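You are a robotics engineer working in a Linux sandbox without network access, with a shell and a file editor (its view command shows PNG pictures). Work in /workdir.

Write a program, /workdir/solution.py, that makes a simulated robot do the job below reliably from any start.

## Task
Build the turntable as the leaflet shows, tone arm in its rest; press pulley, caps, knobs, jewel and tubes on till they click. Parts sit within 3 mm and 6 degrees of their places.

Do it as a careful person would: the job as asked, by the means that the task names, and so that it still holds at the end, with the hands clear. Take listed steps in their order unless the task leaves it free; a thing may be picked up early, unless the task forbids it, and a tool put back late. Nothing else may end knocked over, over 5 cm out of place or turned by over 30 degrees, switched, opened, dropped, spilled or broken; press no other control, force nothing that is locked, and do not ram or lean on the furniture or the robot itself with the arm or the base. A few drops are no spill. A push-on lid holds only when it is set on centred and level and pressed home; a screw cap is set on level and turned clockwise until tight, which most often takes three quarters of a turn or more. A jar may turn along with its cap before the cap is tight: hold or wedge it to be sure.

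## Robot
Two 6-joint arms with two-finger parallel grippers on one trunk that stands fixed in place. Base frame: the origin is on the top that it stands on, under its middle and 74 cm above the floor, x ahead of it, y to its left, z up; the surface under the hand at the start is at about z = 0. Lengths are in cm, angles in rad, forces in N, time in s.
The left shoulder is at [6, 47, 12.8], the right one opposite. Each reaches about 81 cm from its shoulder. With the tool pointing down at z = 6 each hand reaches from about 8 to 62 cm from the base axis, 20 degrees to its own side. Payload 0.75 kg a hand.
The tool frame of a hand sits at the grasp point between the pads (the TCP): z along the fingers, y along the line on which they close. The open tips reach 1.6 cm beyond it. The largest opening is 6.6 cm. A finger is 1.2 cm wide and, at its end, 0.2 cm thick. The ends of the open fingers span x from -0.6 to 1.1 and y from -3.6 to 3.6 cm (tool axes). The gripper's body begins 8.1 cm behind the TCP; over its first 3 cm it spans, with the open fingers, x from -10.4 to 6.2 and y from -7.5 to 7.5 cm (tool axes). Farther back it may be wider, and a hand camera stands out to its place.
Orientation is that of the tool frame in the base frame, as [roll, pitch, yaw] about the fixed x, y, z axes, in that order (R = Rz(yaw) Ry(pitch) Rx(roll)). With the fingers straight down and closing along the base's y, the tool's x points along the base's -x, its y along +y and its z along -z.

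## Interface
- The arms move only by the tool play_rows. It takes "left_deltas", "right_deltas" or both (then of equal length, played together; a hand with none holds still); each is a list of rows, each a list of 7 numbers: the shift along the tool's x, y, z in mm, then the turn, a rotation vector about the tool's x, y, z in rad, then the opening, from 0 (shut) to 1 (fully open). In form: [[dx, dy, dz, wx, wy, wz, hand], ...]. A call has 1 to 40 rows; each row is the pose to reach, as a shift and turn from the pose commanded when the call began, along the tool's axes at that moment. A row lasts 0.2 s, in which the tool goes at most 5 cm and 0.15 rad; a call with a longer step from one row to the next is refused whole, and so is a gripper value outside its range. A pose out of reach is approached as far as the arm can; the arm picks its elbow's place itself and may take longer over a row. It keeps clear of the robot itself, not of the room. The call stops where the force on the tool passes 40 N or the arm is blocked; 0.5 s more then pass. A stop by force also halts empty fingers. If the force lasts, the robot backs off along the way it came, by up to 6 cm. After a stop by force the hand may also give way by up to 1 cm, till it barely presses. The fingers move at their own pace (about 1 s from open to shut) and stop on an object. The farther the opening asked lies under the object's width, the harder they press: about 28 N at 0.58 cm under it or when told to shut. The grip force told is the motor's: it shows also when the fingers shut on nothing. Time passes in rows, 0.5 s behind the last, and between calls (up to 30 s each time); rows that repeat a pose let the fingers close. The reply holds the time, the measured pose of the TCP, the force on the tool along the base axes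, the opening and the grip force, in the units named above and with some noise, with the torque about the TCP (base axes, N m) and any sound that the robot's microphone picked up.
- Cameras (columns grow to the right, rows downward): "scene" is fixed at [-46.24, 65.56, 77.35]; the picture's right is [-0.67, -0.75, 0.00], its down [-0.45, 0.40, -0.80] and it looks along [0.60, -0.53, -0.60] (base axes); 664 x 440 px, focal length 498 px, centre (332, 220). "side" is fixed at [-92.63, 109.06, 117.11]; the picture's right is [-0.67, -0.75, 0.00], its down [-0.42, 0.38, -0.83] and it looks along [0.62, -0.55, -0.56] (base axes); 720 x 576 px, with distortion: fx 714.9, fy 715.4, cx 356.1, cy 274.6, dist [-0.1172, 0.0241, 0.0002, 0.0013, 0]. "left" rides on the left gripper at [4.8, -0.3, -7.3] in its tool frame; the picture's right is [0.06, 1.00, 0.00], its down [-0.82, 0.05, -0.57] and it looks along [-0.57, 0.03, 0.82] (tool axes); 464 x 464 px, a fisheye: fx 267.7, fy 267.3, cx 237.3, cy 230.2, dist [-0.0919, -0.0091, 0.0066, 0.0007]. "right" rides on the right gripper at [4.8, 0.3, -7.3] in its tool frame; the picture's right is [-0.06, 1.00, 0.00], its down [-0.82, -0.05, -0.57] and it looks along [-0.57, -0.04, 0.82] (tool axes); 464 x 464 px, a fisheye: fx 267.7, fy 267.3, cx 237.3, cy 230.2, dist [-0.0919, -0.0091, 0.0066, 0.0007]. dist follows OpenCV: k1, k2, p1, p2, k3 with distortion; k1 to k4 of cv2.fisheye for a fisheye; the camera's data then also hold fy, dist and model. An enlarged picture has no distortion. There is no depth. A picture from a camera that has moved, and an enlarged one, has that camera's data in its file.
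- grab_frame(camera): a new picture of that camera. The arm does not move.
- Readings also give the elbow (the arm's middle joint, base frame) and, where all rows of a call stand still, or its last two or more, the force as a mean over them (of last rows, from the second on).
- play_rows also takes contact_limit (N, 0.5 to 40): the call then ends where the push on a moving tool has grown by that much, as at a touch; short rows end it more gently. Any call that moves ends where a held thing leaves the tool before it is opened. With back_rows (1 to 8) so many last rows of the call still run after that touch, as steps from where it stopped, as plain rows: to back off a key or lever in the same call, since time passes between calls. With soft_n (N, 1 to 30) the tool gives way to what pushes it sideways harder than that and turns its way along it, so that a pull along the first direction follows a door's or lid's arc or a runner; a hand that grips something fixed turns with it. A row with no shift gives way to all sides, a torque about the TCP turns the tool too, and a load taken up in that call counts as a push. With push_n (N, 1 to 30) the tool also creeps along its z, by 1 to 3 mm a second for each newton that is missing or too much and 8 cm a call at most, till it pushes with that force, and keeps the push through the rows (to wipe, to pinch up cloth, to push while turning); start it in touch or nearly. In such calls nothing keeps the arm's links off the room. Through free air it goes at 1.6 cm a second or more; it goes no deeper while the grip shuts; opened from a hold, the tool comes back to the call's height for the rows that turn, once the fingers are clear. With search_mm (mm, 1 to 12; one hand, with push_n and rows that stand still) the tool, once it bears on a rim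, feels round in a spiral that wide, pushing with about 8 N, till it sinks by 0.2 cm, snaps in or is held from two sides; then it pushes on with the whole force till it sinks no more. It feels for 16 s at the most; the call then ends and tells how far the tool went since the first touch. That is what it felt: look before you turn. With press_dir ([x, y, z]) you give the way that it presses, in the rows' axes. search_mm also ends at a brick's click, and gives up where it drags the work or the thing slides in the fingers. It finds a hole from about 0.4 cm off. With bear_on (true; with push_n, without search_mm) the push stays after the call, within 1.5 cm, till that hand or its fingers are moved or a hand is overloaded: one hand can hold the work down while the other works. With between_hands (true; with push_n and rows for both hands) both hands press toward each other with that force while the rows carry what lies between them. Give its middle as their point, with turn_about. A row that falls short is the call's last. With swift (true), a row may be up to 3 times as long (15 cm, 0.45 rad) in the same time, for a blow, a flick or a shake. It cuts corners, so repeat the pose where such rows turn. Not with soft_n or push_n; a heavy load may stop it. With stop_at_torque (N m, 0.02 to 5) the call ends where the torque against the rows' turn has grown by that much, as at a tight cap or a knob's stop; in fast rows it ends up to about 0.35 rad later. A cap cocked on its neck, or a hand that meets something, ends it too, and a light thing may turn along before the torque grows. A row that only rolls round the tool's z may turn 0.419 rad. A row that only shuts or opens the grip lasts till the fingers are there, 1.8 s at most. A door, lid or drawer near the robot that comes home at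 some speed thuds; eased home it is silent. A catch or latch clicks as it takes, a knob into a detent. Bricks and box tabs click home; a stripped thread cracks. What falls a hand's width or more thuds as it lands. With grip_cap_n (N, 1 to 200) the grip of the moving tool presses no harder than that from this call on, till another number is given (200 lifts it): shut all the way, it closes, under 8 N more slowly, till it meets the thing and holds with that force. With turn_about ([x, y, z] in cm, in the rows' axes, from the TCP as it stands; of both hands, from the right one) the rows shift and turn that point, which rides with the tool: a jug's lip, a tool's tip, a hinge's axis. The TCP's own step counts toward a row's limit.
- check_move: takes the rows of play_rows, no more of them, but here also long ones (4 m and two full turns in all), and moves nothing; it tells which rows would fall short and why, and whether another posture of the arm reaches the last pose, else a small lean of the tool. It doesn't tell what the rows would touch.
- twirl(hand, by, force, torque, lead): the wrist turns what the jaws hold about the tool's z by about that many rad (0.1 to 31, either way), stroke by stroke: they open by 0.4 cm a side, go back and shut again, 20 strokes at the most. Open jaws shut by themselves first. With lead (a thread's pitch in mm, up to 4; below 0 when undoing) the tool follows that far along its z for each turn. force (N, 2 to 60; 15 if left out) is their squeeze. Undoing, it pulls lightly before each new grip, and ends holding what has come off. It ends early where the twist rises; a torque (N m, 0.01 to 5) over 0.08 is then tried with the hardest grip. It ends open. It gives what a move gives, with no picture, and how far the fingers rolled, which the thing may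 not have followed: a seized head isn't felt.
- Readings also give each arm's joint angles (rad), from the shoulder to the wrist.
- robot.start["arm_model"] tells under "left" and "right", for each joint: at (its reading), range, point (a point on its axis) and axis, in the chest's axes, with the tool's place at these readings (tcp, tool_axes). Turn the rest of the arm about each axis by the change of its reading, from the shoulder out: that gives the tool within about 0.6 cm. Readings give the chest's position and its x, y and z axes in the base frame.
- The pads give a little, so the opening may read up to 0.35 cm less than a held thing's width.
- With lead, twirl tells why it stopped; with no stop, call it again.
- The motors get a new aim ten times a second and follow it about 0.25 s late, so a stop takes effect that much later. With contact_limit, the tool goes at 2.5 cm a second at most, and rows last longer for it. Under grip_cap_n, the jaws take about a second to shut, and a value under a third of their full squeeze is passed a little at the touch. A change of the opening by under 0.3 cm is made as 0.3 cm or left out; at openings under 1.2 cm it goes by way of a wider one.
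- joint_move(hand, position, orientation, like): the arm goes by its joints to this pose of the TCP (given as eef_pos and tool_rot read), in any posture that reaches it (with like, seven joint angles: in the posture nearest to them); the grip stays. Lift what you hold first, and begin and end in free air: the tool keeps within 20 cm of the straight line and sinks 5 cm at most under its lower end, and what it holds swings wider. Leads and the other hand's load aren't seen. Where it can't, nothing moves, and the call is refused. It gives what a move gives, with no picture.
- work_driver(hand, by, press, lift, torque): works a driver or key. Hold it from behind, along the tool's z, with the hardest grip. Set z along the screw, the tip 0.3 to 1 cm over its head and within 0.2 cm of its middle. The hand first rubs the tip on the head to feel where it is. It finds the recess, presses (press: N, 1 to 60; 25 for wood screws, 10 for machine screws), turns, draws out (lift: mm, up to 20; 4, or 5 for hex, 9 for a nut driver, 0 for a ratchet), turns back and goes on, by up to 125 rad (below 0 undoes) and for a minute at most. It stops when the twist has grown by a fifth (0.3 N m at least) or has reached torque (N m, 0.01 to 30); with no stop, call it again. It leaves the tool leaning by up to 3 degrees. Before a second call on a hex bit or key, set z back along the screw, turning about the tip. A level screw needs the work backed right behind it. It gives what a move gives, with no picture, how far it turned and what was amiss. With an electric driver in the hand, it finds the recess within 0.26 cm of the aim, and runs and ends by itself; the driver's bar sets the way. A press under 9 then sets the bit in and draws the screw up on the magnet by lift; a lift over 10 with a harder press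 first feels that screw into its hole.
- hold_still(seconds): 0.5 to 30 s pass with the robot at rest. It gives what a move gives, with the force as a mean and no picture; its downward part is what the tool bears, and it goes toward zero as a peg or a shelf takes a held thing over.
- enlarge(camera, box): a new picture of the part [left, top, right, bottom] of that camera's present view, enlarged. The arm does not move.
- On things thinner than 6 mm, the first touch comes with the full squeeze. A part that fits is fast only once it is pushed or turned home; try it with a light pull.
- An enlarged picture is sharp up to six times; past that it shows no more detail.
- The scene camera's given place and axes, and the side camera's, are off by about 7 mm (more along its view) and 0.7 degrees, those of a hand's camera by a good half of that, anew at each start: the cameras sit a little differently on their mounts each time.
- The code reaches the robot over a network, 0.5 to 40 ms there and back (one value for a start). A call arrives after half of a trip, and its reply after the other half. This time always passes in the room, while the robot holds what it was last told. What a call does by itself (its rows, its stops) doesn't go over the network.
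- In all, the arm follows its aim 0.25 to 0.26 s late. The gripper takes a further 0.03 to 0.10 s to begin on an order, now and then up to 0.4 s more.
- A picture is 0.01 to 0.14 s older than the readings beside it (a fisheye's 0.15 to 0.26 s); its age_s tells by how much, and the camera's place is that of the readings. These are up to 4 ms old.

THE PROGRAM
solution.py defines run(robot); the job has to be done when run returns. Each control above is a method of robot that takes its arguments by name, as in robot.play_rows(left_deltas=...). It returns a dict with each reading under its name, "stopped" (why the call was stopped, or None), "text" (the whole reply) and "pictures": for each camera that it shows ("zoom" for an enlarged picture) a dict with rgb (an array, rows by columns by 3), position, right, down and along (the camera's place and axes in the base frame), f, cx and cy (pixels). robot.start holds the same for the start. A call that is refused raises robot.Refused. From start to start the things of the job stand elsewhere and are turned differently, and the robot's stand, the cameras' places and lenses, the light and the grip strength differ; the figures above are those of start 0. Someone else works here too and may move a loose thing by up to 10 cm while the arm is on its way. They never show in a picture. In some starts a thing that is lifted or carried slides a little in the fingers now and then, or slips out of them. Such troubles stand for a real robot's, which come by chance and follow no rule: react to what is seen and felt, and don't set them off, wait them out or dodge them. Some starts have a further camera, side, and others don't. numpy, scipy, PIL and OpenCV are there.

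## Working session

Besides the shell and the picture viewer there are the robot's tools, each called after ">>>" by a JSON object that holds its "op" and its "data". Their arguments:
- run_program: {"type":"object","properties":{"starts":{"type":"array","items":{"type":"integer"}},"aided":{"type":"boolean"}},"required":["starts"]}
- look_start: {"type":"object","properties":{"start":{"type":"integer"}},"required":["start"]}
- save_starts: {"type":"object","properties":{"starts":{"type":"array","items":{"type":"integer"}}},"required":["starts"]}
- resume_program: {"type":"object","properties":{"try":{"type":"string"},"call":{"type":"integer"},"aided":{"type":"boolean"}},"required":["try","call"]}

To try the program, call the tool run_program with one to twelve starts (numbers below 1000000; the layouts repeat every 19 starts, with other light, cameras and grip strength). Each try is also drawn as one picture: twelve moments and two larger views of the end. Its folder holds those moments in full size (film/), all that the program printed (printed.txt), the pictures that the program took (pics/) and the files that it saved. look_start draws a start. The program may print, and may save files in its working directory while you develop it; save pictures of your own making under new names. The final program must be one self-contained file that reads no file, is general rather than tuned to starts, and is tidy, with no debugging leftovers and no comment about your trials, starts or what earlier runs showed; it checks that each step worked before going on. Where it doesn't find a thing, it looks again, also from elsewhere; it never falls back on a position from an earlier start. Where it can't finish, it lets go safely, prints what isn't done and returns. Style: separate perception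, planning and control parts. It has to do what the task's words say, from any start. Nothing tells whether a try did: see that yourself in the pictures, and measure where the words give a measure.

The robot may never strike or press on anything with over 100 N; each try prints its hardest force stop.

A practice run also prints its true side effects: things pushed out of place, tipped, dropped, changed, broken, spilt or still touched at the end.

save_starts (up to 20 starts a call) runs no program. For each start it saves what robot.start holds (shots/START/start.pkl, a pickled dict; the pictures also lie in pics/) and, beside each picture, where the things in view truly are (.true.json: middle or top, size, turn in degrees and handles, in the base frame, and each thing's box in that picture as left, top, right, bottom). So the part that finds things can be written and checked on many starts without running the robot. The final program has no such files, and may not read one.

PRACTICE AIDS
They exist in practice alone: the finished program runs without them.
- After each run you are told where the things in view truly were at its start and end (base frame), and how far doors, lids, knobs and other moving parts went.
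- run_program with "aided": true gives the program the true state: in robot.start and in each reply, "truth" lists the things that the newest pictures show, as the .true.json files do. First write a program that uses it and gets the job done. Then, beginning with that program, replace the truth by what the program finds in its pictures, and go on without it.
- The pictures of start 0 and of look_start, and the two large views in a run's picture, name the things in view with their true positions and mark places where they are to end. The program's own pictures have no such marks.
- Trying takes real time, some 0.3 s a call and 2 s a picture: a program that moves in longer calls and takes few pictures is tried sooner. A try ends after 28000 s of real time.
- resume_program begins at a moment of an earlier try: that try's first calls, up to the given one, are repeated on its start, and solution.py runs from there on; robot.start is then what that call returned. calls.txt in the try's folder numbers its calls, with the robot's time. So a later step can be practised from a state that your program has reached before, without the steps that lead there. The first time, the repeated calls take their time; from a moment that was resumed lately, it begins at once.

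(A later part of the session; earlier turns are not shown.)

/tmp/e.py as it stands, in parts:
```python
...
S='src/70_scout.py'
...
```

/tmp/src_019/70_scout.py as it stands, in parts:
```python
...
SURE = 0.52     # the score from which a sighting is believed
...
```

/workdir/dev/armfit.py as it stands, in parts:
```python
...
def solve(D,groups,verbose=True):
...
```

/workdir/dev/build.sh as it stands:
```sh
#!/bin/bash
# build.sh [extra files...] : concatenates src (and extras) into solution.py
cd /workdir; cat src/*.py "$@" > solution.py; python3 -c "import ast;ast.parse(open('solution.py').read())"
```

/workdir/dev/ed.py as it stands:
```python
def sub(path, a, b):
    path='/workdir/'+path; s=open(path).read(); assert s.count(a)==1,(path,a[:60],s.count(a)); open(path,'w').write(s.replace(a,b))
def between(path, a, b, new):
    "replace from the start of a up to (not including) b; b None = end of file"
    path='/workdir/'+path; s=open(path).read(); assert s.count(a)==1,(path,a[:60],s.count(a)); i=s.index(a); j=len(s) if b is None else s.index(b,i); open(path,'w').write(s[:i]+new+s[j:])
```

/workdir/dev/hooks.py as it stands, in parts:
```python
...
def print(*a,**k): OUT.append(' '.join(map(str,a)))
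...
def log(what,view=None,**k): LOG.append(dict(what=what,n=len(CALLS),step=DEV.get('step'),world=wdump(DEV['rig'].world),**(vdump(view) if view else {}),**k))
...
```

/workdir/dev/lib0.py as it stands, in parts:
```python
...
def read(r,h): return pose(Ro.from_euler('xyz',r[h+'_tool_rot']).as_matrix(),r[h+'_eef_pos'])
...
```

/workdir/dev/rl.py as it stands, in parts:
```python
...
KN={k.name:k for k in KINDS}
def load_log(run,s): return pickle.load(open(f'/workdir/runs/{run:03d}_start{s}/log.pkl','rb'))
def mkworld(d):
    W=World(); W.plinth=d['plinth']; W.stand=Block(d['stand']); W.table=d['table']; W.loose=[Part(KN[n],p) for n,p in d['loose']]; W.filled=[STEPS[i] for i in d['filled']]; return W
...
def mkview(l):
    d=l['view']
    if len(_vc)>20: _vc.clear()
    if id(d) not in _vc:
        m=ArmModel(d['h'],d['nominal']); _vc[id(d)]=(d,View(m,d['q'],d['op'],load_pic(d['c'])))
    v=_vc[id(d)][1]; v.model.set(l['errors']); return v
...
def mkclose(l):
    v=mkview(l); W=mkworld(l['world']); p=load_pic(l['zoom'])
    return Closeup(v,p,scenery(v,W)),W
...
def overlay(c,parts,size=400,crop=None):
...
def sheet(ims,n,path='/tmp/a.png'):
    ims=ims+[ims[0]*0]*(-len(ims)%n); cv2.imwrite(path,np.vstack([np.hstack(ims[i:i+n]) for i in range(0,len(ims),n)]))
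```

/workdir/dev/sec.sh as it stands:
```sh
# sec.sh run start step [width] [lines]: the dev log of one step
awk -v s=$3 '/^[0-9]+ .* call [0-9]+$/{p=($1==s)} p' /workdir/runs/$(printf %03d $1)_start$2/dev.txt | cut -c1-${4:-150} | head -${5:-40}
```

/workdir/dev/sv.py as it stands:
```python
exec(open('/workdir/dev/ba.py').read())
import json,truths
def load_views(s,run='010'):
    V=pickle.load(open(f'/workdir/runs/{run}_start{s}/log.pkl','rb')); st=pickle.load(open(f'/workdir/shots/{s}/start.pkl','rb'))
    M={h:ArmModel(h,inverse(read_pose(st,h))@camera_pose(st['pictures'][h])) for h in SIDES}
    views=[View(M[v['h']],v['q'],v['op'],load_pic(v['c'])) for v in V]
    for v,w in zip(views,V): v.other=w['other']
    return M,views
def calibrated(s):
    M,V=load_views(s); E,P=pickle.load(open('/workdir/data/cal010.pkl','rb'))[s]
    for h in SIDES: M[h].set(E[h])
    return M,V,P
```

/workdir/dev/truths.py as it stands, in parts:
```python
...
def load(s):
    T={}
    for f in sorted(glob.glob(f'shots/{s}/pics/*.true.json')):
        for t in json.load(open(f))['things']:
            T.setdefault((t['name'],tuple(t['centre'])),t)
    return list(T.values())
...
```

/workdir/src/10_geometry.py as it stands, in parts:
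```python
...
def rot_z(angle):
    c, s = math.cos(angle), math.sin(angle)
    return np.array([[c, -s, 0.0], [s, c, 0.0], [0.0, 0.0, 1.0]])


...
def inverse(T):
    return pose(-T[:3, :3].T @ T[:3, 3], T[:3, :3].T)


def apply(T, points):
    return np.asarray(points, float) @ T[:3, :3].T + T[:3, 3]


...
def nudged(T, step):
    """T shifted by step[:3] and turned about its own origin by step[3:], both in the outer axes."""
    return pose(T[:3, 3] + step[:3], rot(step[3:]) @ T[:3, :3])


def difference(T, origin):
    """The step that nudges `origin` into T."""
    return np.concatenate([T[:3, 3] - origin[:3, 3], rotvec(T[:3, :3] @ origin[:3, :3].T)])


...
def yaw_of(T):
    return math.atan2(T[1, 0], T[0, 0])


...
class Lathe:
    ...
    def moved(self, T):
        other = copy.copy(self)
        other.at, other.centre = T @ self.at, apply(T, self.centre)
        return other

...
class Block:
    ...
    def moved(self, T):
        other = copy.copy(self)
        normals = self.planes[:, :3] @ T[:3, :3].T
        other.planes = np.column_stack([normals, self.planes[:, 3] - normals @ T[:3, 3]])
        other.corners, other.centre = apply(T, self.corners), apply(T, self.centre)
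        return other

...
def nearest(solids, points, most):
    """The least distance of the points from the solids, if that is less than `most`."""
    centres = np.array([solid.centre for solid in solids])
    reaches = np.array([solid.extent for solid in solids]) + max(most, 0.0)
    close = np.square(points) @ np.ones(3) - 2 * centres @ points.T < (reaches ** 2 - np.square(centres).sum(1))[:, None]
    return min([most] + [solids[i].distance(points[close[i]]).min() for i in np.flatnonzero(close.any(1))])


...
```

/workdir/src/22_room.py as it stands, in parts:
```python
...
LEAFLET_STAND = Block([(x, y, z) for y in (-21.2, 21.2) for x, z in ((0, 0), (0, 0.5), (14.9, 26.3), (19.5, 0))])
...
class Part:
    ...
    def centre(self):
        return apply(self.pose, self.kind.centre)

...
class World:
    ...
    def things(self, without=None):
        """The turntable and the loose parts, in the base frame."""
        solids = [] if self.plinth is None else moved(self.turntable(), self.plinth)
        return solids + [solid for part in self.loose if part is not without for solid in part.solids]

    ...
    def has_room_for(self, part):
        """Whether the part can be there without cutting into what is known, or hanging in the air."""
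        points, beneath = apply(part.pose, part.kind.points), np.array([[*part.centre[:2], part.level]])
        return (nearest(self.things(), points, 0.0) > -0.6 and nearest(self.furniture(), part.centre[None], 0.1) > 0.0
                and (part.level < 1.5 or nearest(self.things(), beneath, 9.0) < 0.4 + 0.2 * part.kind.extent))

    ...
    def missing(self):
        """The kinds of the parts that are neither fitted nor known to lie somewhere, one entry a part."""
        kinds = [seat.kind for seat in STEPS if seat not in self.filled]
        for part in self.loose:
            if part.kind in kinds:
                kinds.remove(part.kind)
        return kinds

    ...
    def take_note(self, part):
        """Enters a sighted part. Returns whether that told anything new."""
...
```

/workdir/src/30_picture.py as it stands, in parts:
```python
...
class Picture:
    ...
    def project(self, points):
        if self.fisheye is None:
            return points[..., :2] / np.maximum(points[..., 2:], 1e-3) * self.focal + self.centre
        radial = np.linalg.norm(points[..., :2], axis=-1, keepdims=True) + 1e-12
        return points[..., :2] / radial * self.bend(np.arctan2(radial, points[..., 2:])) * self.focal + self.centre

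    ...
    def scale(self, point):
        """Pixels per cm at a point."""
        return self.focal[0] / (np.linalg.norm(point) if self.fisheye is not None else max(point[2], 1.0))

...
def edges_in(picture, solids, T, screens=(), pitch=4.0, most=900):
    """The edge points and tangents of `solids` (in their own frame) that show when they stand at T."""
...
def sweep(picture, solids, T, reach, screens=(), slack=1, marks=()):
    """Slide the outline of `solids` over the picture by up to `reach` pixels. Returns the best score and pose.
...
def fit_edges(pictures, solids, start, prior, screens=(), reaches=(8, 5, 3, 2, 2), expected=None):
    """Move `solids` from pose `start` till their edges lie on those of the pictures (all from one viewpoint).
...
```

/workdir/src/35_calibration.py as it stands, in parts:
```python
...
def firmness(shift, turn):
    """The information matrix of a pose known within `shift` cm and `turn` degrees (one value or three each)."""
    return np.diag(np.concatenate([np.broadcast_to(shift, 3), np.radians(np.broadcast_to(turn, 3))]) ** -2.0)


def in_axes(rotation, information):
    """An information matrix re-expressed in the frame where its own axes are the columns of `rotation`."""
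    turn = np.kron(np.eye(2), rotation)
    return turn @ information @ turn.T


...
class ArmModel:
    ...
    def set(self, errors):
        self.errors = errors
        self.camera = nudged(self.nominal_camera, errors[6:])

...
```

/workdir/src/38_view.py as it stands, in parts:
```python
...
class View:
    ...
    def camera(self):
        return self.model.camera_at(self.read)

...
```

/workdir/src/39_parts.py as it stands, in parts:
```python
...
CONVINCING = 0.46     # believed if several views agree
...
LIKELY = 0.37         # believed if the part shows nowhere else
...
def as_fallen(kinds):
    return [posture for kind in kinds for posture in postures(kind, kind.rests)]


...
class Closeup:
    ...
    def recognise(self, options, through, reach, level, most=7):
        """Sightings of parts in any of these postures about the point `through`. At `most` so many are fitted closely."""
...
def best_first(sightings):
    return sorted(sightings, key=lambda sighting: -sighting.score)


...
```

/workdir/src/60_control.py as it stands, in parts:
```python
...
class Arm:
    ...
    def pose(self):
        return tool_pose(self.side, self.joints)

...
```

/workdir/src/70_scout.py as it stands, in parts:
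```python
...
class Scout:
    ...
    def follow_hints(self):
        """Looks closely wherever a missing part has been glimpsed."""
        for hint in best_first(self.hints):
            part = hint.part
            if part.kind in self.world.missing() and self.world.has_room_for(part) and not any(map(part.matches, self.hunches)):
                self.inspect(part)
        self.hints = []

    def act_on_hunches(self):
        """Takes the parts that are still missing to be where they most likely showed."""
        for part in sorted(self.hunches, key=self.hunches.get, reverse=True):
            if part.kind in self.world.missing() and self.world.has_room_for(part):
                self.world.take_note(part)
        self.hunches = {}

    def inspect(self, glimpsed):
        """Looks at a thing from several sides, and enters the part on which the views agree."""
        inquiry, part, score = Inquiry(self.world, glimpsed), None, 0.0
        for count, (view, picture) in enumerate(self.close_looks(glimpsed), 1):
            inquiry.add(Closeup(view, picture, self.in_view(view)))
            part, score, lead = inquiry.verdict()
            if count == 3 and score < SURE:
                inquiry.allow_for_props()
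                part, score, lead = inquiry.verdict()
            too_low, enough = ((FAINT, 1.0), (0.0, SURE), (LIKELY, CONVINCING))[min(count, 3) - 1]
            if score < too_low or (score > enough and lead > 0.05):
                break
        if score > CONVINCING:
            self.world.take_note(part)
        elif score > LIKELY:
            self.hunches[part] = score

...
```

```bash
cd /workdir; python3 - <<'E'
import pickle
for s in (85,91):
    C=pickle.load(open(f'/workdir/runs/049_start{s}/calls.pkl','rb'))
    print(s,[(i+1,c['step'],c['phase'],c['heard']) for i,c in enumerate(C) if c.get('heard')])
E
bash dev/sec.sh 49 91 5 300 14;  bash dev/sec.sh 49 90 12 200 30 | grep -v "verdict\|hint"; grep -n "short" runs/049_start90/dev.txt;  bash dev/sec.sh 49 95 19 200 50
```

```text
85 [(119, 1, 'press_home', 'snap'), (199, 5, 'let_go', 'snap'), (212, 6, 'press_home', 'snap'), (231, 7, 'press_home', 'snap'), (261, 8, 'press_home', 'snap'), (293, 9, 'press_home', 'snap'), (345, 11, 'press_home', 'snap'), (367, 12, 'press_home', 'snap'), (397, 13, 'press_home', 'snap'), (453, 15, 'press_home', 'snap')]
91 [(115, 1, 'press_home', 'snap'), (215, 5, 'let_go', 'snap'), (232, 6, 'press_home', 'snap'), (248, 7, 'press_home', 'snap'), (267, 8, 'press_home', 'snap'), (300, 9, 'press_home', 'snap'), (340, 11, 'press_home', 'snap'), (359, 12, 'press_home', 'snap'), (374, 13, 'press_home', 'snap'), (431, 15, 'press_home', 'snap')]
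5 idler cap call 197
 move  right 0 0 up seat [26.41, -41.16, 0.58] cost 1.59 cpu 1
 hover 0.72 [26.5, -41.1, 0.54]
 held 0.42 [-0.13, -0.02, -0.02] [-0.0, -0.0, -0.0]
 down [0.05, -0.05, 1.0] [0.18] [0.05, 0.01]
 press 0,1,2 (5,1,18)  0,2,8 (4,-4,7)  0,1,15 (4,-2,5)  2,3,19 (7,-2,4)  -1,-1,-1 (3,-5,8)  
12 tube call 367
 move  left 0 105 ly relay [49.91, 3.52, 1.08] cost 5.01 cpu 4
 hover 0.67 [49.95, 3.48, 1.1]
 held 0.47 [-0.09, -0.0, -0.1] [-0.0, 0.0, -0.0]
 move  left 0 50 ly seat [6.03, 16.96, 1.09] cost 3.52 cpu 2
 hover 0.53 [6.26, 17.2, 1.02]
 held 0.52 [0.0, 0.01, -0.06] [-0.0, 0.0, 0.0]
 down [-0.02, -0.02, 0.97] [0.2] [0.05, -0.06]
 press 0,0,2 (5,-6,20)  6,-9,11 (8,2,-1) snap 2,-4,-2 (2,-3,2)  CLICK
111:   ! short 400 pick ached as far as the arm can: row 8 (row 8: the arm would meet the robot's body; short by 0.4 cm and 0.0 rad) | right joints allow a turn about the tool's z of: [0.0, -1.047] | chest position: [-0.01, 0.0,
19 counterweight call 591
 move  left 0 0 up seat [36.06, 5.63, 0.64] cost 1.07 cpu 0
 hover 0.58 [36.07, 5.64, 0.63]
   ! 597 insert stopped in row 7 (left hand): the held thing left the tool; the commanded pose is now the  None
counterweight: the left hand does not hold the part; trying again
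   jump left 600 [-0.05, 0.45, -0.39, -0.1, 0.22, -0.01]
  hint counterweight t0 [36.5, 6.0, 0.6]  e0.47 c0.83 g0.96=0.64 call 605
  hint counterweight t90 [53.9, -12.4, 1.2]  e0.60 c0.97 g0.50=0.67 call 606
   jump right 607 [-0.69, -0.83, -1.79, -0.44, 0.46, 0.86]
  verdict 1 counterweight t90 [53.8, -13.0, 1.3]  0.43 0.06 call 611
  verdict 2 counterweight t90 [53.8, -11.8, 1.2]  0.43 0.05 call 615
  verdict 3 counterweight t90 [53.6, -13.1, 1.3]  0.42 0.07 call 619
  verdict 3 counterweight t72 [53.1, -12.1, 1.2]  0.45 0.01 call 619
  verdict 4 counterweight t90 [53.7, -12.2, 1.2]  0.44 0.0 call 623
  verdict 5 counterweight t72 [53.1, -12.1, 1.2]  0.46 0.03 call 627
 search find_again ['counterweight'] -> [] calls 28
counterweight: it seems to lie out of reach; trying again
  hint counterweight t0 [36.4, 5.8, 0.6]  e0.69 c0.96 g0.78=0.78 call 631
  hint counterweight t90 [54.0, -12.6, 1.2]  e0.83 c0.98 g0.37=0.75 call 632
  verdict 1 counterweight t0 [36.5, 6.0, 0.6]  0.75 0.16 call 635
  verdict 2 counterweight t0 [36.4, 6.1, 0.6]  0.67 0.23 call 639
 search find_again ['counterweight'] -> [] calls 12
 move  left 0 -12 up seat [36.37, 6.07, 0.6] cost 1.33 cpu 6
 hover 0.57 [36.39, 6.04, 0.64]
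 held 0.59 [-0.02, -0.08, -0.07] [-0.0, -0.0, -0.0]
 down [-0.04, -0.04, 2.0] [1.16, 0.21] [0.0, -0.08]
 press 0,-2,6 (0,-8,21)  0,-1,6 (-1,-5,17)  0,-1,0 (-2,-3,17)  
 after 0.52 0.07 [0.03, -0.02, 0.41] [1.0, 2.0, 0.0]
rss MB 350
The turntable is built.
```

```bash
cd /workdir; python3 - <<'E'
exec(open('/workdir/dev/rl.py').read())
L=load_log(49,95); ims=[]
for l in L:
    if l['what']=='zoom' and l['n'] in(606,611,615,619,623,632):
        c,W=mkclose(l); S=best_first(c.recognise(as_fallen([KN['counterweight']]),np.array([53.8,-12.4,1.2]),1.5,0.0))[0]
        print(l['n'],round(S.edges,2),round(S.colours,2),round(S.ground,2),S.part.centre.round(1),round(nearest([W.stand],apply(S.part.pose,S.part.kind.points),9),2))
        ims.append(overlay(c,[S.part],400,5))
print(W.stand.corners.round(1).tolist()); sheet(ims,3)
E
```

```text
606 0.62 0.97 0.49 [ 53.8 -12.4   1.2] 0.59
611 0.24 0.87 0.54 [ 53.5 -12.5   1.3] 0.23
615 0.29 0.82 0.69 [ 53.8 -12.2   1.3] -0.21
619 0.21 0.85 0.64 [ 53.6 -13.1   1.3] 1.28
623 0.31 0.75 0.68 [ 53.7 -12.2   1.2] 0.32
632 0.83 0.98 0.38 [ 53.9 -12.6   1.2] 0.68
[[52.4, -11.2, 0.0], [52.4, -11.2, 0.5], [67.3, -10.9, 26.3], [71.9, -10.9, 0.0], [51.6, 31.2, 0.0], [51.6, 31.2, 0.5], [66.5, 31.5, 26.3], [71.1, 31.5, 0.0]]
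```

View /tmp/a.png

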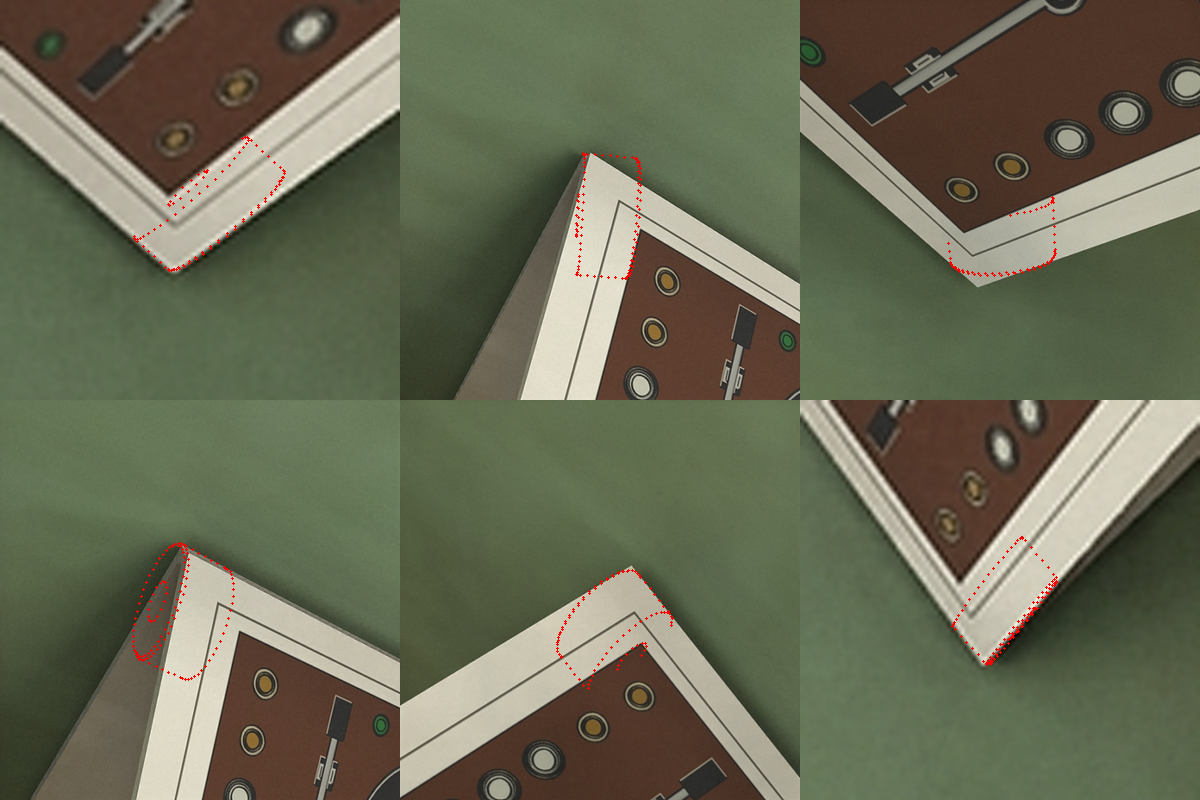

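```bash
cd /workdir; cat src/38_view.py
```

```text
# =============================================================================
# Perception: what a hand camera sees of the table
# =============================================================================

TABLE_SPREAD = np.array([0.1, 0.1, 0.7], np.float32)     # how far the table's hue strays from place to place


def hue(rgb):
    """Red and blue against green, and the brightness, all on a log scale."""
    level = np.log(rgb + 6.0)
    return np.stack([level[..., 0] - level[..., 1], level[..., 2] - level[..., 1], level.mean(-1)], -1)


def disc(radius):
    return cv2.getStructuringElement(cv2.MORPH_ELLIPSE, (2 * int(radius) + 1,) * 2)


def widened(mask, radius):
    return cv2.dilate(mask.astype(np.uint8), disc(radius)) > 0


def plane_hits(eye, rays, height=0.0):
    """Where rays meet a level plane; those that do not are cut off far away."""
    return eye + rays * ((height - eye[2]) / np.minimum(rays[..., 2:], -0.02))


def inside(points, area, margin=0.0):
    (x0, x1), (y0, y1) = area
    x, y = points[..., 0], points[..., 1]
    return (x > x0 + margin) & (x < x1 - margin) & (y > y0 + margin) & (y < y1 - margin)


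class View:
    """The full picture of a hand's camera, with the arm's readings at that time."""

    def __init__(self, model, read, opening, picture):
        self.model, self.read, self.opening, self.picture = model, read, opening, picture

    @property
    def side(self):
        return self.model.side

    @property
    def camera(self):
        return self.model.camera_at(self.read)

    @property
    def hand(self):
        """The hand, as a screen in the camera's way."""
        return fingers(round(self.opening, 2)) + HAND_BODY[:1], inverse(self.model.camera)

    def screens(self, solids):
        """The hand and some solids of the base frame, as screens."""
        return [self.hand, (solids, inverse(self.camera))]

    def table_hits(self, stride=1, height=0.0):
        """The points of the table behind a grid of pixels."""
        camera = self.camera
        return plane_hits(camera[:3, 3], self.picture.grid(stride) @ camera[:3, :3].T, height)

    def covered(self, solids, margin):
        """The pixels where any of the solids (in the base frame) show, widened by `margin` pixels."""
        hits = self.table_hits(2)
        mask = hidden_by(solids, self.camera[:3, 3], hits.reshape(-1, 3)).reshape(hits.shape[:2])
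        return widened(cv2.resize(mask.astype(np.uint8) * 255, tuple(self.picture.size)) > 127, margin)

    def clear(self):
        """The pixels that look past the hand."""
        solids, at = self.hand
        return self.picture.shows(10 * self.picture.grid(), 0.0) & ~self.covered(moved(solids, self.camera @ at), 7)

    def table_hue(self):
        """For each pixel, the hue that the bare table has thereabouts."""
        hues = hue(self.picture.smooth)
        bare = self.clear & inside(self.table_hits(), TABLE_AREA, 4.0)
        green = hues[bare & (hues[..., 0] < 0.05) & (hues[..., 1] < -0.08)]
        usual = np.median(green, 0) if len(green) else np.array([-0.15, -0.3, 4.6], np.float32)
        for width in (2.0, 1.0, 0.8):
            near = green[np.linalg.norm((green - usual) / TABLE_SPREAD, axis=1) < width]
            usual = near.mean(0) if len(near) else usual
        local = usual
        for _ in range(2):
            weight = ~widened(~bare | (np.linalg.norm((hues - local) / TABLE_SPREAD, axis=2) > 1), 2)
            weight = np.dstack([weight] * 3).astype(np.float32)
            total, share = (cv2.GaussianBlur(image, (0, 0), 14) for image in (hues * weight, weight))
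            local = (total + 0.01 * usual) / (share + 0.01)
        return local

    def hues(self, picture):
        """The hues of the full picture, or of an enlarged part of it, against that of the table."""
        return hue(picture.smooth) - values_at(self.table_hue, self.picture.project(picture.grid()))

    def odd(self):
        """The pixels that do not look like the bare table."""
        return np.linalg.norm(self.hues(self.picture) / TABLE_SPREAD, axis=2) > 1

    def sample(self, image, points, camera=None):
        """An image of the full picture's size at a grid of points in the base frame; 0 where it shows none."""
        local = apply(inverse(self.camera if camera is None else camera), points)
        pixels = np.where(self.picture.shows(local)[..., None], self.picture.project(local), -10.0)
        return cv2.remap(image.astype(np.float32), pixels.astype(np.float32), None, cv2.INTER_LINEAR)


def level_grid(area, cell, height=0.0):
    """Points of a level plane, in rows along x and columns along y."""
    x, y = (np.arange(low, high, cell) for low, high in area)
    return np.stack(np.broadcast_arrays(x[:, None], y[None, :], height), -1)


def best_placing(votes, grid, pattern, yaws):
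    """The score and pose at which `pattern(x, y)` gathers most votes on a level grid."""
    cell = grid[1, 0, 0] - grid[0, 0, 0]
    x, y = np.meshgrid(*[np.arange(-26.0, 26.01, cell)] * 2, indexing="ij")
    placings = []
    for yaw in yaws:
        c, s = math.cos(yaw), math.sin(yaw)
        scores = cv2.filter2D(votes, -1, pattern(x * c + y * s, y * c - x * s), borderType=cv2.BORDER_CONSTANT)
        best = np.unravel_index(np.argmax(scores), scores.shape)
        placings.append((scores[best] * cell ** 2, pose(grid[best], rot_z(yaw))))
    return max(placings, key=lambda placing: placing[0])


def sight_fingers(view, pictures):
    """Where the fingertips show: the tool's pose in the camera's frame."""
    solids, expected = fingers(round(view.opening, 2))[:2], inverse(view.model.camera)
    start = sweep(pictures[0], solids, expected, 0.9 * pictures[0].scale(expected[:3, 3]), slack=3)[1]
    start = pose(start[:3, 3], expected[:3, :3])
    return fit_edges(pictures, solids, start, firmness(0.35, 0.35), reaches=(12, 8, 5, 3, 2, 2), expected=expected)


def on_table(plinth):
    """A sighted pose of the plinth, set level on the table."""
    return pose((*plinth[:2, 3], DECK_HEIGHT), rot_z(yaw_of(plinth)))


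def sight_plinth(view, solids, plinth, doubt):
    """Fit the plinth near the pose `plinth`, which may be off by `doubt` cm."""
    picture, screens = view.picture, [view.hand]
    expected = inverse(view.camera) @ plinth
    pixels = doubt * picture.scale(expected[:3, 3])
    starts = [expected @ pose(rotation=rot_z(turn)) for turn in np.radians([0, -3, 3, -6, 6]) if abs(turn) < 0.04 * doubt]
    swept = sorted((sweep(picture, solids, start, pixels, screens, slack=3) for start in starts), key=lambda s: -s[0])
    fits = [fit_edges([picture], solids, start, firmness(doubt, 1.5 * doubt), screens, (10, 8, 6, 4, 3, 2, 2))
            for _, start in swept[:2]]
    return max(fits, key=lambda fit: fit.support)


def sight_seat(view, solids, plinth, seat, screens):
    """Fit the plinth from close by, where it is already known within a few millimetres. Returns its pose and the fit."""
    local = pose((*seat.place, 0.0))
    solids, back = moved(solids, inverse(local)), inverse(view.camera)
    expected = back @ plinth @ local
    prior = in_axes(back[:3, :3], firmness((0.7, 0.7, 0.25), (0.3, 0.3, 1.5)))
    start = sweep(view.picture, solids, expected, 1.2 * view.picture.scale(expected[:3, 3]), screens, slack=3)[1]
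    fits = [fit_edges([view.picture], solids, at, prior, screens, (*wide, 10, 7, 5, 3, 2, 2), expected)
            for at, wide in ((start, ()), (start, (16,)), (expected, ()))]
    fit = max(fits, key=lambda fit: fit.support)
    return view.camera @ fit.pose @ inverse(local), fit


def discover_plinth(view, solids, known):
    """Look for the plinth's wooden deck anywhere on the table, and near its `known` pose if any. Returns the best fit."""
    def deck(x, y):
        out = np.maximum(np.abs(x) - 17, np.abs(y) - 11)
        return (out < 0) - 0.5 * ((out > 0) & (out < 4))

    grid = level_grid(((-6.0, 66.0), (-50.0, 50.0)), 0.5, DECK_HEIGHT)
    wood = np.where(view.hues(view.picture)[..., 0] > 0.45, 1.0, -1.0 * ~view.odd)
    at = best_placing(view.sample(wood * view.clear, grid), grid, deck, np.radians(np.arange(0, 180, 4)))[1]
    fits = [sight_plinth(view, solids, at @ pose(rotation=rot_z(turn)), 3.0) for turn in (0, math.pi)]
    if known is not None:
        fits.append(sight_plinth(view, solids, known, 11.0))
    return max(fits, key=lambda fit: fit.support)


def map_table(world, views):
    """Sets how far the table reaches and where the leaflet stands, from where these views show bare table."""
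    def stand_foot(x, y):
        beside = np.maximum(-x, np.abs(y) - 21)
        return (x < 6) * ((beside < 0) - 1.0 * ((beside > 0) & (beside < 3)))

    grid = level_grid(TABLE_AREA, 0.5)
    bare, odd = np.zeros(grid.shape[:2], bool), np.zeros(grid.shape[:2], bool)
    for view in views:
        steep = unit(view.camera[:3, 3] - grid)[..., 2] > 0.45
        open_to_view = view.clear & ~view.covered(world.things(), 4)
        bare |= steep & (view.sample(open_to_view & ~view.odd, grid) > 0.9)
        odd |= steep & (view.sample(open_to_view & view.odd, grid) > 0.9)
    bare = cv2.morphologyEx(bare.astype(np.uint8), cv2.MORPH_OPEN, disc(3)) > 0
    world.table = tuple((min(low, seen.min(initial=0.0)), max(high, seen.max(initial=0.0)))
                        for (low, high), seen in zip(SAFE_AREA, grid[bare].T))
    votes = np.where(bare, -1.0, odd) * inside(grid, ((38.0, world.table[0][1] - 2), world.table[1]))
    score, at = best_placing(votes.astype(np.float32), grid, stand_foot, np.radians(np.arange(-12, 12.1, 1.0)))
    if score > 280:
        world.stand = LEAFLET_STAND.moved(at)
```

```bash
cd /workdir; cat > /tmp/st.py <<'E'
exec(open('/workdir/dev/rl.py').read())
import glob
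R=collections.defaultdict(list); keep={}
for f in sorted(glob.glob('/workdir/runs/04[1479]_start*/log.pkl')+glob.glob('/workdir/runs/037_start*/log.pkl')):
    L=pickle.load(open(f,'rb')); s=int(f.split('/')[3][9:]); c=L[-1]['world']['stand']
    R[s%19].append((s,((c[0]+c[4])/2)[:2].round(1).tolist(),round(np.degrees(math.atan2(c[0,0]-c[4,0],c[4,1]-c[0,1])))))
    keep[s]=[l for l in L if l['what']=='look' and l['step'] is None]+[next(l for l in L if l['what']=='step')]
pickle.dump(keep,open('/tmp/surveys.pkl','wb'))
for k in sorted(R): print(k,R[k])
E
python3 /tmp/st.py
```

```text
0 [(38, [52.0, 8.0], 1), (57, [52.0, 7.5], 1), (95, [52.0, 10.0], 1)]
1 [(39, [54.0, -1.5], -1), (58, [54.0, -1.5], -1), (77, [54.0, -1.5], -1)]
2 [(40, [54.5, -1.5], -1), (59, [54.5, -1.5], -1), (78, [54.5, -1.5], -1)]
3 [(41, [46.5, 14.0], -1), (60, [46.5, 14.0], -1), (79, [46.5, 14.0], -1)]
4 [(42, [53.0, 6.5], -2), (61, [53.0, 6.5], -2), (80, [53.0, 6.0], -2)]
5 [(43, [54.5, -2.0], -1), (62, [54.0, -3.0], -1), (81, [54.0, -2.5], -1)]
6 [(44, [52.5, 1.0], 1), (63, [52.5, 0.5], 1), (82, [52.5, 0.5], 1)]
7 [(45, [54.0, 8.5], -1), (64, [54.0, 8.5], -1), (83, [54.0, 8.5], -1)]
8 [(46, [53.5, 14.0], 1), (65, [53.5, 14.0], 1)]
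9 [(47, [54.0, 8.0], -1), (66, [54.0, 8.0], -1), (85, [54.0, 7.0], 1)]
10 [(48, [49.5, 14.5], -2), (67, [50.0, 14.5], -1), (86, [49.0, 14.5], -4)]
11 [(49, [49.0, 5.5], 3), (68, [49.5, 5.5], 3)]
12 [(50, [54.0, 6.5], -1), (69, [53.5, 6.5], -1), (88, [53.5, 7.0], -1)]
13 [(51, [52.5, 8.5], -1), (70, [52.5, 8.0], 1)]
14 [(52, [54.5, -1.5], -1), (71, [54.5, -1.5], -1), (90, [54.5, -2.5], 1)]
15 [(53, [50.5, -15.0], 2), (72, [50.5, -15.0], 1), (91, [50.5, -15.0], 2)]
16 [(54, [52.5, -5.0], -4), (92, [52.5, -4.5], -4)]
17 [(36, [53.5, 8.5], -1), (55, [53.5, 8.5], -1), (93, [53.5, 8.5], -1)]
18 [(37, [52.5, 5.5], -3), (56, [52.5, 5.5], -4), (75, [52.5, 5.5], -3)]
```

```bash
cd /workdir; cat > /tmp/st2.py <<'E'
exec(open('/workdir/dev/rl.py').read())
import time
K=pickle.load(open('/tmp/surveys.pkl','rb'))
def sight_stand(view, at, others):
    back, screens = inverse(view.camera), view.screens(others)
    prior = in_axes(back[:3, :3], firmness((2.0, 2.0, 0.2), (0.2, 0.2, 4.0)))
    start = sweep(view.picture, [LEAFLET_STAND], back @ at, 3.0 * view.picture.scale((back @ at)[:3, 3]), screens, slack=3)[1]
    fit = fit_edges([view.picture], [LEAFLET_STAND], start, prior, screens, (12, 8, 5, 3, 2), back @ at)
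    return view.camera@fit.pose, fit
ims=[]
for s in (38,57,95,47,85,48,86,52,90):
    W=mkworld(K[s][-1]['world']); c=W.stand.corners; at=pose((c[0]+c[4])/2,rot_z(math.atan2(c[0,0]-c[4,0],c[4,1]-c[0,1])))
    out=[]
    for l in K[s][:-1]:
        v=mkview(l); v.model.set(K[s][-1]['state']['arms'][v.side]['errors'])
        T,f=sight_stand(v,at,W.things()); out.append((round(f.support*f.count),round(f.support,2),*T[:2,3].round(1).tolist(),round(np.degrees(yaw_of(T)),1),v,T))
    out.sort(key=lambda o:-o[0]); print(s,[o[:5] for o in out[:5]])
    v,T=out[0][5:]; im=np.clip(v.picture.rgb[...,::-1],0,255).astype(np.uint8).copy(); b=inverse(v.camera)@T
    for u in v.picture.project(apply(b,edges_in(v.picture,[LEAFLET_STAND],b,v.screens(W.things()))[0])): cv2.circle(im,tuple(u.round().astype(int).tolist()),1,(0,0,255),-1)
    ims.append(im)
sheet(ims[:6],3)
E
python3 /tmp/st2.py
```

```text
38 [(89, 0.74, 51.6, 7.6, np.float64(1.9)), (64, 0.55, 52.4, 7.8, np.float64(1.9)), (61, 0.62, 51.9, 7.9, np.float64(1.2)), (56, 0.52, 52.2, 8.2, np.float64(1.1)), (46, 0.57, 52.2, 8.0, np.float64(1.3))]
57 [(105, 0.73, 52.1, 8.1, np.float64(2.6)), (69, 0.64, 52.0, 8.3, np.float64(1.7)), (64, 0.57, 52.7, 7.9, np.float64(2.0)), (58, 0.54, 52.5, 8.2, np.float64(1.5)), (45, 0.62, 52.0, 8.1, np.float64(0.7))]
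95 [(50, 0.5, 52.2, 9.9, np.float64(1.2)), (48, 0.59, 51.8, 10.0, np.float64(1.1)), (43, 0.5, 52.1, 8.2, np.float64(0.7)), (42, 0.61, 52.7, 8.2, np.float64(1.5)), (35, 0.55, 52.0, 10.0, np.float64(0.7))]
47 [(102, 0.73, 53.7, 7.6, np.float64(0.0)), (97, 0.69, 53.4, 7.9, np.float64(0.7)), (79, 0.52, 54.1, 7.6, np.float64(0.5)), (73, 0.68, 54.1, 7.7, np.float64(-0.2)), (61, 0.63, 54.1, 7.9, np.float64(-0.6))]
85 [(102, 0.73, 53.6, 7.6, np.float64(-0.0)), (88, 0.54, 54.0, 7.5, np.float64(0.7)), (75, 0.67, 54.1, 7.6, np.float64(1.0)), (58, 0.62, 54.2, 7.6, np.float64(1.0)), (57, 0.44, 53.7, 8.0, np.float64(0.5))]
48 [(142, 0.57, 50.0, 14.1, np.float64(-1.1)), (130, 0.59, 50.0, 13.5, np.float64(-0.6)), (126, 0.71, 49.9, 14.0, np.float64(-0.9)), (123, 0.73, 50.0, 14.0, np.float64(-0.9)), (122, 0.76, 49.8, 14.2, np.float64(-1.1))]
86 [(146, 0.58, 49.4, 14.3, np.float64(-1.8)), (125, 0.76, 49.7, 14.2, np.float64(-0.9)), (125, 0.78, 49.7, 14.1, np.float64(-0.9)), (116, 0.7, 49.8, 14.0, np.float64(-1.0)), (104, 0.75, 50.0, 13.7, np.float64(-1.1))]
52 [(109, 0.58, 54.6, -1.9, np.float64(-0.4)), (108, 0.63, 54.4, -2.1, np.float64(0.5)), (94, 0.53, 54.5, -1.6, np.float64(-0.8)), (85, 0.51, 54.4, -1.4, np.float64(-1.1)), (80, 0.73, 54.4, -2.1, np.float64(-0.3))]
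90 [(118, 0.74, 54.6, -2.4, np.float64(-0.2)), (108, 0.64, 54.3, -2.1, np.float64(0.3)), (107, 0.56, 54.3, -2.2, np.float64(0.5)), (106, 0.64, 54.5, -1.8, np.float64(-0.4)), (94, 0.54, 54.5, -2.0, np.float64(-0.0))]
```

View /tmp/a.png

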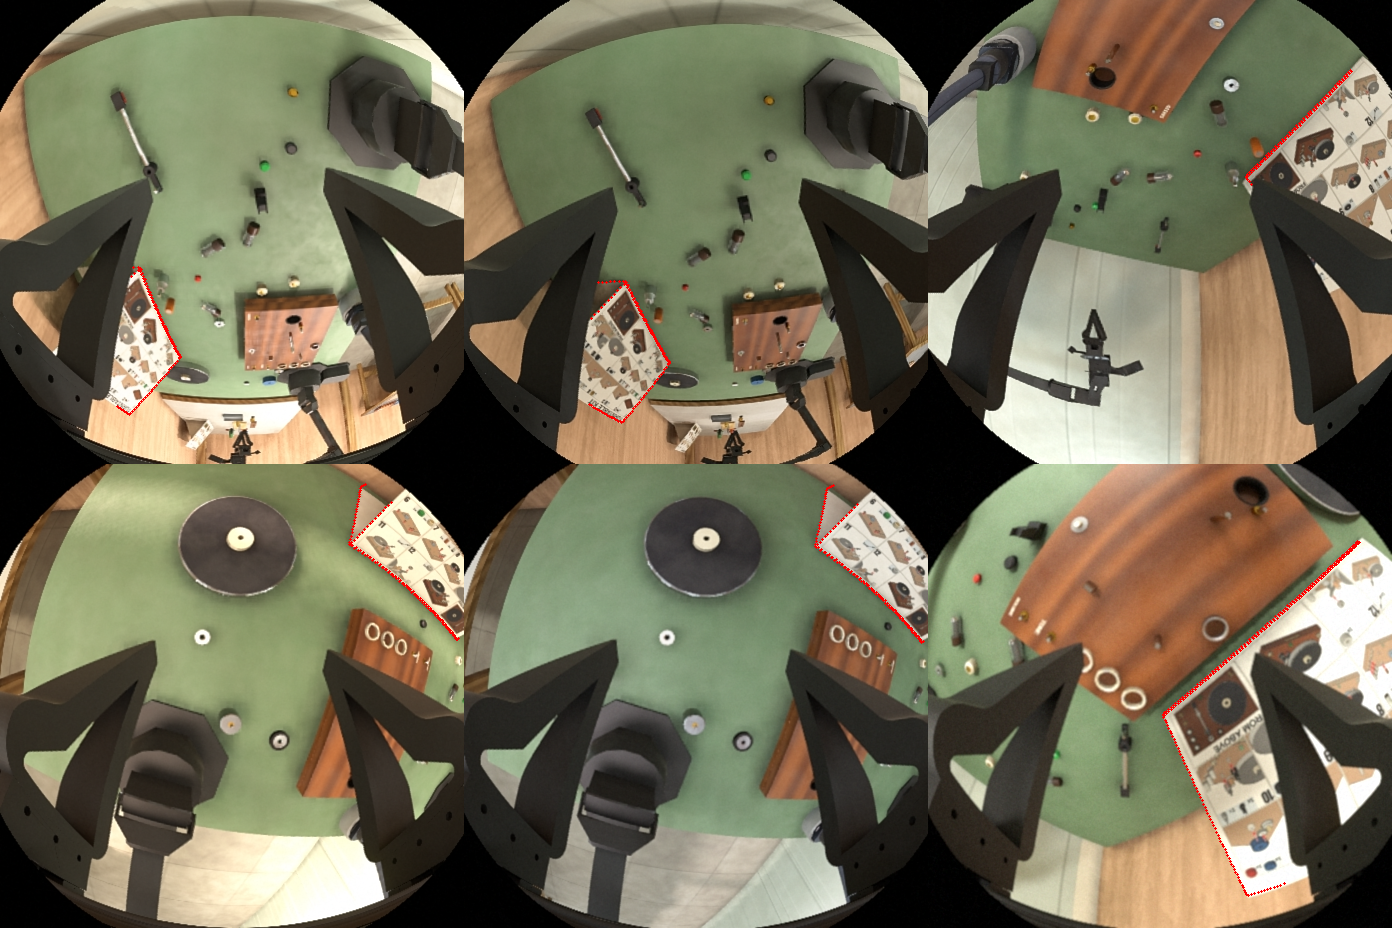

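```bash
cd /workdir; python3 - <<'E'
exec(open('/workdir/dev/ed.py').read())
sub('src/38_view.py','''def map_table(world, views):
''','''def sight_stand(views, rough, others):
    """The pose of the leaflet's stand on which these views agree. No one view counts for more than 3 mm."""
    prior, view_doubt = firmness((2.0, 2.0, 0.2), (0.2, 0.2, 4.0)), np.linalg.inv(firmness(0.3, 0.5))
    total, pull = prior, np.zeros(6)
    for view in views:
        picture, back, screens = view.picture, inverse(view.camera), view.screens(others)
        expected = back @ rough
        start = sweep(picture, [LEAFLET_STAND], expected, 3.0 * picture.scale(expected[:3, 3]), screens, slack=3)[1]
        fit = fit_edges([picture], [LEAFLET_STAND], start, in_axes(back[:3, :3], prior), screens, (12, 8, 5, 3, 2), expected)
        if fit.support > 0.5:
            information = in_axes(view.camera[:3, :3], fit.information)
            weight = information @ np.linalg.inv(np.eye(6) + view_doubt @ information)
            total, pull = total + weight, pull + weight @ difference(view.camera @ fit.pose, rough)
    return nudged(rough, np.linalg.solve(total, pull) * [1, 1, 0, 0, 0, 1])


def map_table(world, views):
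''')
sub('src/38_view.py','LEAFLET_STAND.moved(at)','LEAFLET_STAND.moved(sight_stand(views, at, world.things()))')
sub('src/70_scout.py','''                self.inspect(part)
        self.hints = []

    def act_on_hunches(self):
        """Takes the parts that are still missing to be where they most likely showed."""
        for part in sorted(self.hunches, key=self.hunches.get, reverse=True):
            if part.kind in self.world.missing() and self.world.has_room_for(part):
                self.world.take_note(part)
        self.hunches = {}
''','''                self.inspect(part)
        self.hints = []
        self.act_on_hunches(CONVINCING)

    def act_on_hunches(self, least=LIKELY):
        """Takes the parts that are still missing to be where they showed best, if that was with this score at `least`."""
        for part, score in sorted(self.hunches.items(), key=lambda hunch: -hunch[1]):
            if score >= least:
                del self.hunches[part]
                if part.kind in self.world.missing() and self.world.has_room_for(part):
                    self.world.take_note(part)
''')
sub('src/70_scout.py','''        if score > CONVINCING:
            self.world.take_note(part)''','''        if score > SURE:
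            self.world.take_note(part)''')
E
cat > /tmp/st3.py <<'E'
exec(open('/workdir/dev/rl.py').read())
import time
K=pickle.load(open('/tmp/surveys.pkl','rb')); R=collections.defaultdict(list)
for s in K:
    W=mkworld(K[s][-1]['world']); c=W.stand.corners; at=pose((c[0]+c[4])/2,rot_z(math.atan2(c[0,0]-c[4,0],c[4,1]-c[0,1]))); V=[]
    for l in K[s][:-1]:
        v=mkview(l); v.model.set(K[s][-1]['state']['arms'][v.side]['errors']); V.append(v)
    t=time.time(); T=sight_stand(V,at,W.things()); t=time.time()-t
    R[s%19].append((s,*T[:2,3].round(1).tolist(),round(float(np.degrees(yaw_of(T))),1)))
for k in sorted(R): print(k,R[k])
print(t,len(V))
E
python3 /tmp/st3.py
```

```text
0 [(38, 52.2, 7.9, 1.5), (57, 52.3, 8.0, 1.8), (95, 52.2, 8.2, 1.3)]
1 [(39, 54.3, -2.1, -0.4), (58, 54.2, -2.1, -0.5), (77, 54.2, -2.0, -0.6)]
2 [(40, 54.9, -1.9, -0.2), (59, 54.8, -2.0, -0.2), (78, 54.8, -1.8, -0.2)]
3 [(41, 46.7, 13.7, -0.7), (60, 46.8, 13.7, -0.7), (79, 46.6, 13.7, -0.7)]
4 [(42, 53.0, 6.0, -1.9), (61, 53.0, 5.8, -2.0), (80, 53.0, 5.8, -1.9)]
5 [(43, 54.4, -2.7, -1.1), (62, 54.3, -2.7, -1.1), (81, 54.2, -2.7, -0.8)]
6 [(44, 52.6, 0.9, 1.3), (63, 52.6, 0.8, 1.1), (82, 52.6, 0.9, 1.2)]
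7 [(45, 54.2, 8.3, -0.4), (64, 54.2, 8.2, -0.4), (83, 54.2, 8.3, -0.4)]
8 [(46, 53.7, 14.3, 0.2), (65, 53.6, 14.3, 0.3)]
9 [(47, 54.0, 7.7, 0.1), (66, 54.1, 7.8, -0.2), (85, 53.9, 7.6, 0.4)]
10 [(48, 49.9, 14.1, -1.2), (67, 49.9, 14.2, -1.0), (86, 49.8, 14.1, -1.3)]
11 [(49, 49.6, 6.0, 1.0), (68, 49.7, 6.0, 0.8)]
12 [(50, 53.9, 6.6, -0.2), (69, 53.8, 6.5, -0.4), (88, 53.7, 6.6, -0.3)]
13 [(51, 52.7, 7.9, -0.4), (70, 52.8, 7.9, 0.7)]
14 [(52, 54.5, -1.9, -0.4), (71, 54.5, -2.0, -0.3), (90, 54.5, -2.0, 0.2)]
15 [(53, 50.6, -15.0, 2.1), (72, 50.7, -15.1, 1.6), (91, 50.7, -15.0, 2.1)]
16 [(54, 52.7, -4.7, -3.4), (92, 52.7, -4.8, -3.4)]
17 [(36, 53.6, 8.1, -0.5), (55, 53.6, 8.1, -0.5), (93, 53.6, 8.2, -0.5)]
18 [(37, 52.6, 5.4, -3.0), (56, 52.5, 5.3, -3.5), (75, 52.6, 5.2, -3.0)]
0.3390319347381592 14
```

```bash
cd /workdir; bash dev/sec.sh 49 90 13 150 40 | grep -v "verdict\|hint"; dev/build.sh dev/hooks.py
```

```text
13 tube call 396
 move  right 180 -50 ly relay [18.59, -43.99, 1.06] cost 7.07 cpu 2
 hover 0.65 [18.48, -44.2, 1.02]
   ! short 400 pick ached as far as the arm can: row 8 (row 8: the arm would meet the robot's body; short by 0.4 cm and 0.0 rad) | right joints allow 
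tube: the right arm was stopped; trying again
   jump right 403 [-0.71, -0.85, -1.03, 0.18, 0.24, 0.59]
 search find_again ['tube'] -> [] calls 11
 move  right 180 -145 ly relay [18.44, -44.25, 1.05] cost 7.24 cpu 7
 hover 0.59 [18.47, -44.18, 1.04]
 held 0.47 [-0.1, -0.02, 0.0] [-0.0, 0.0, 0.0]
 move  right 0 50 ly seat [34.13, -35.95, 1.1] cost 3.59 cpu 0
 hover 0.54 [34.02, -36.02, 1.04]
 held 0.49 [-0.02, -0.02, 0.04] [-0.0, 1.0, 0.0]
 down [0.0, -0.03, 1.08] [0.21] [0.06, 0.01]
 press 1,0,4 (6,1,21)  5,2,16 (-14,-10,9)  10,9,21 (-16,-2,-3) snap 0,-1,1 (-19,2,-2)  CLICK
```

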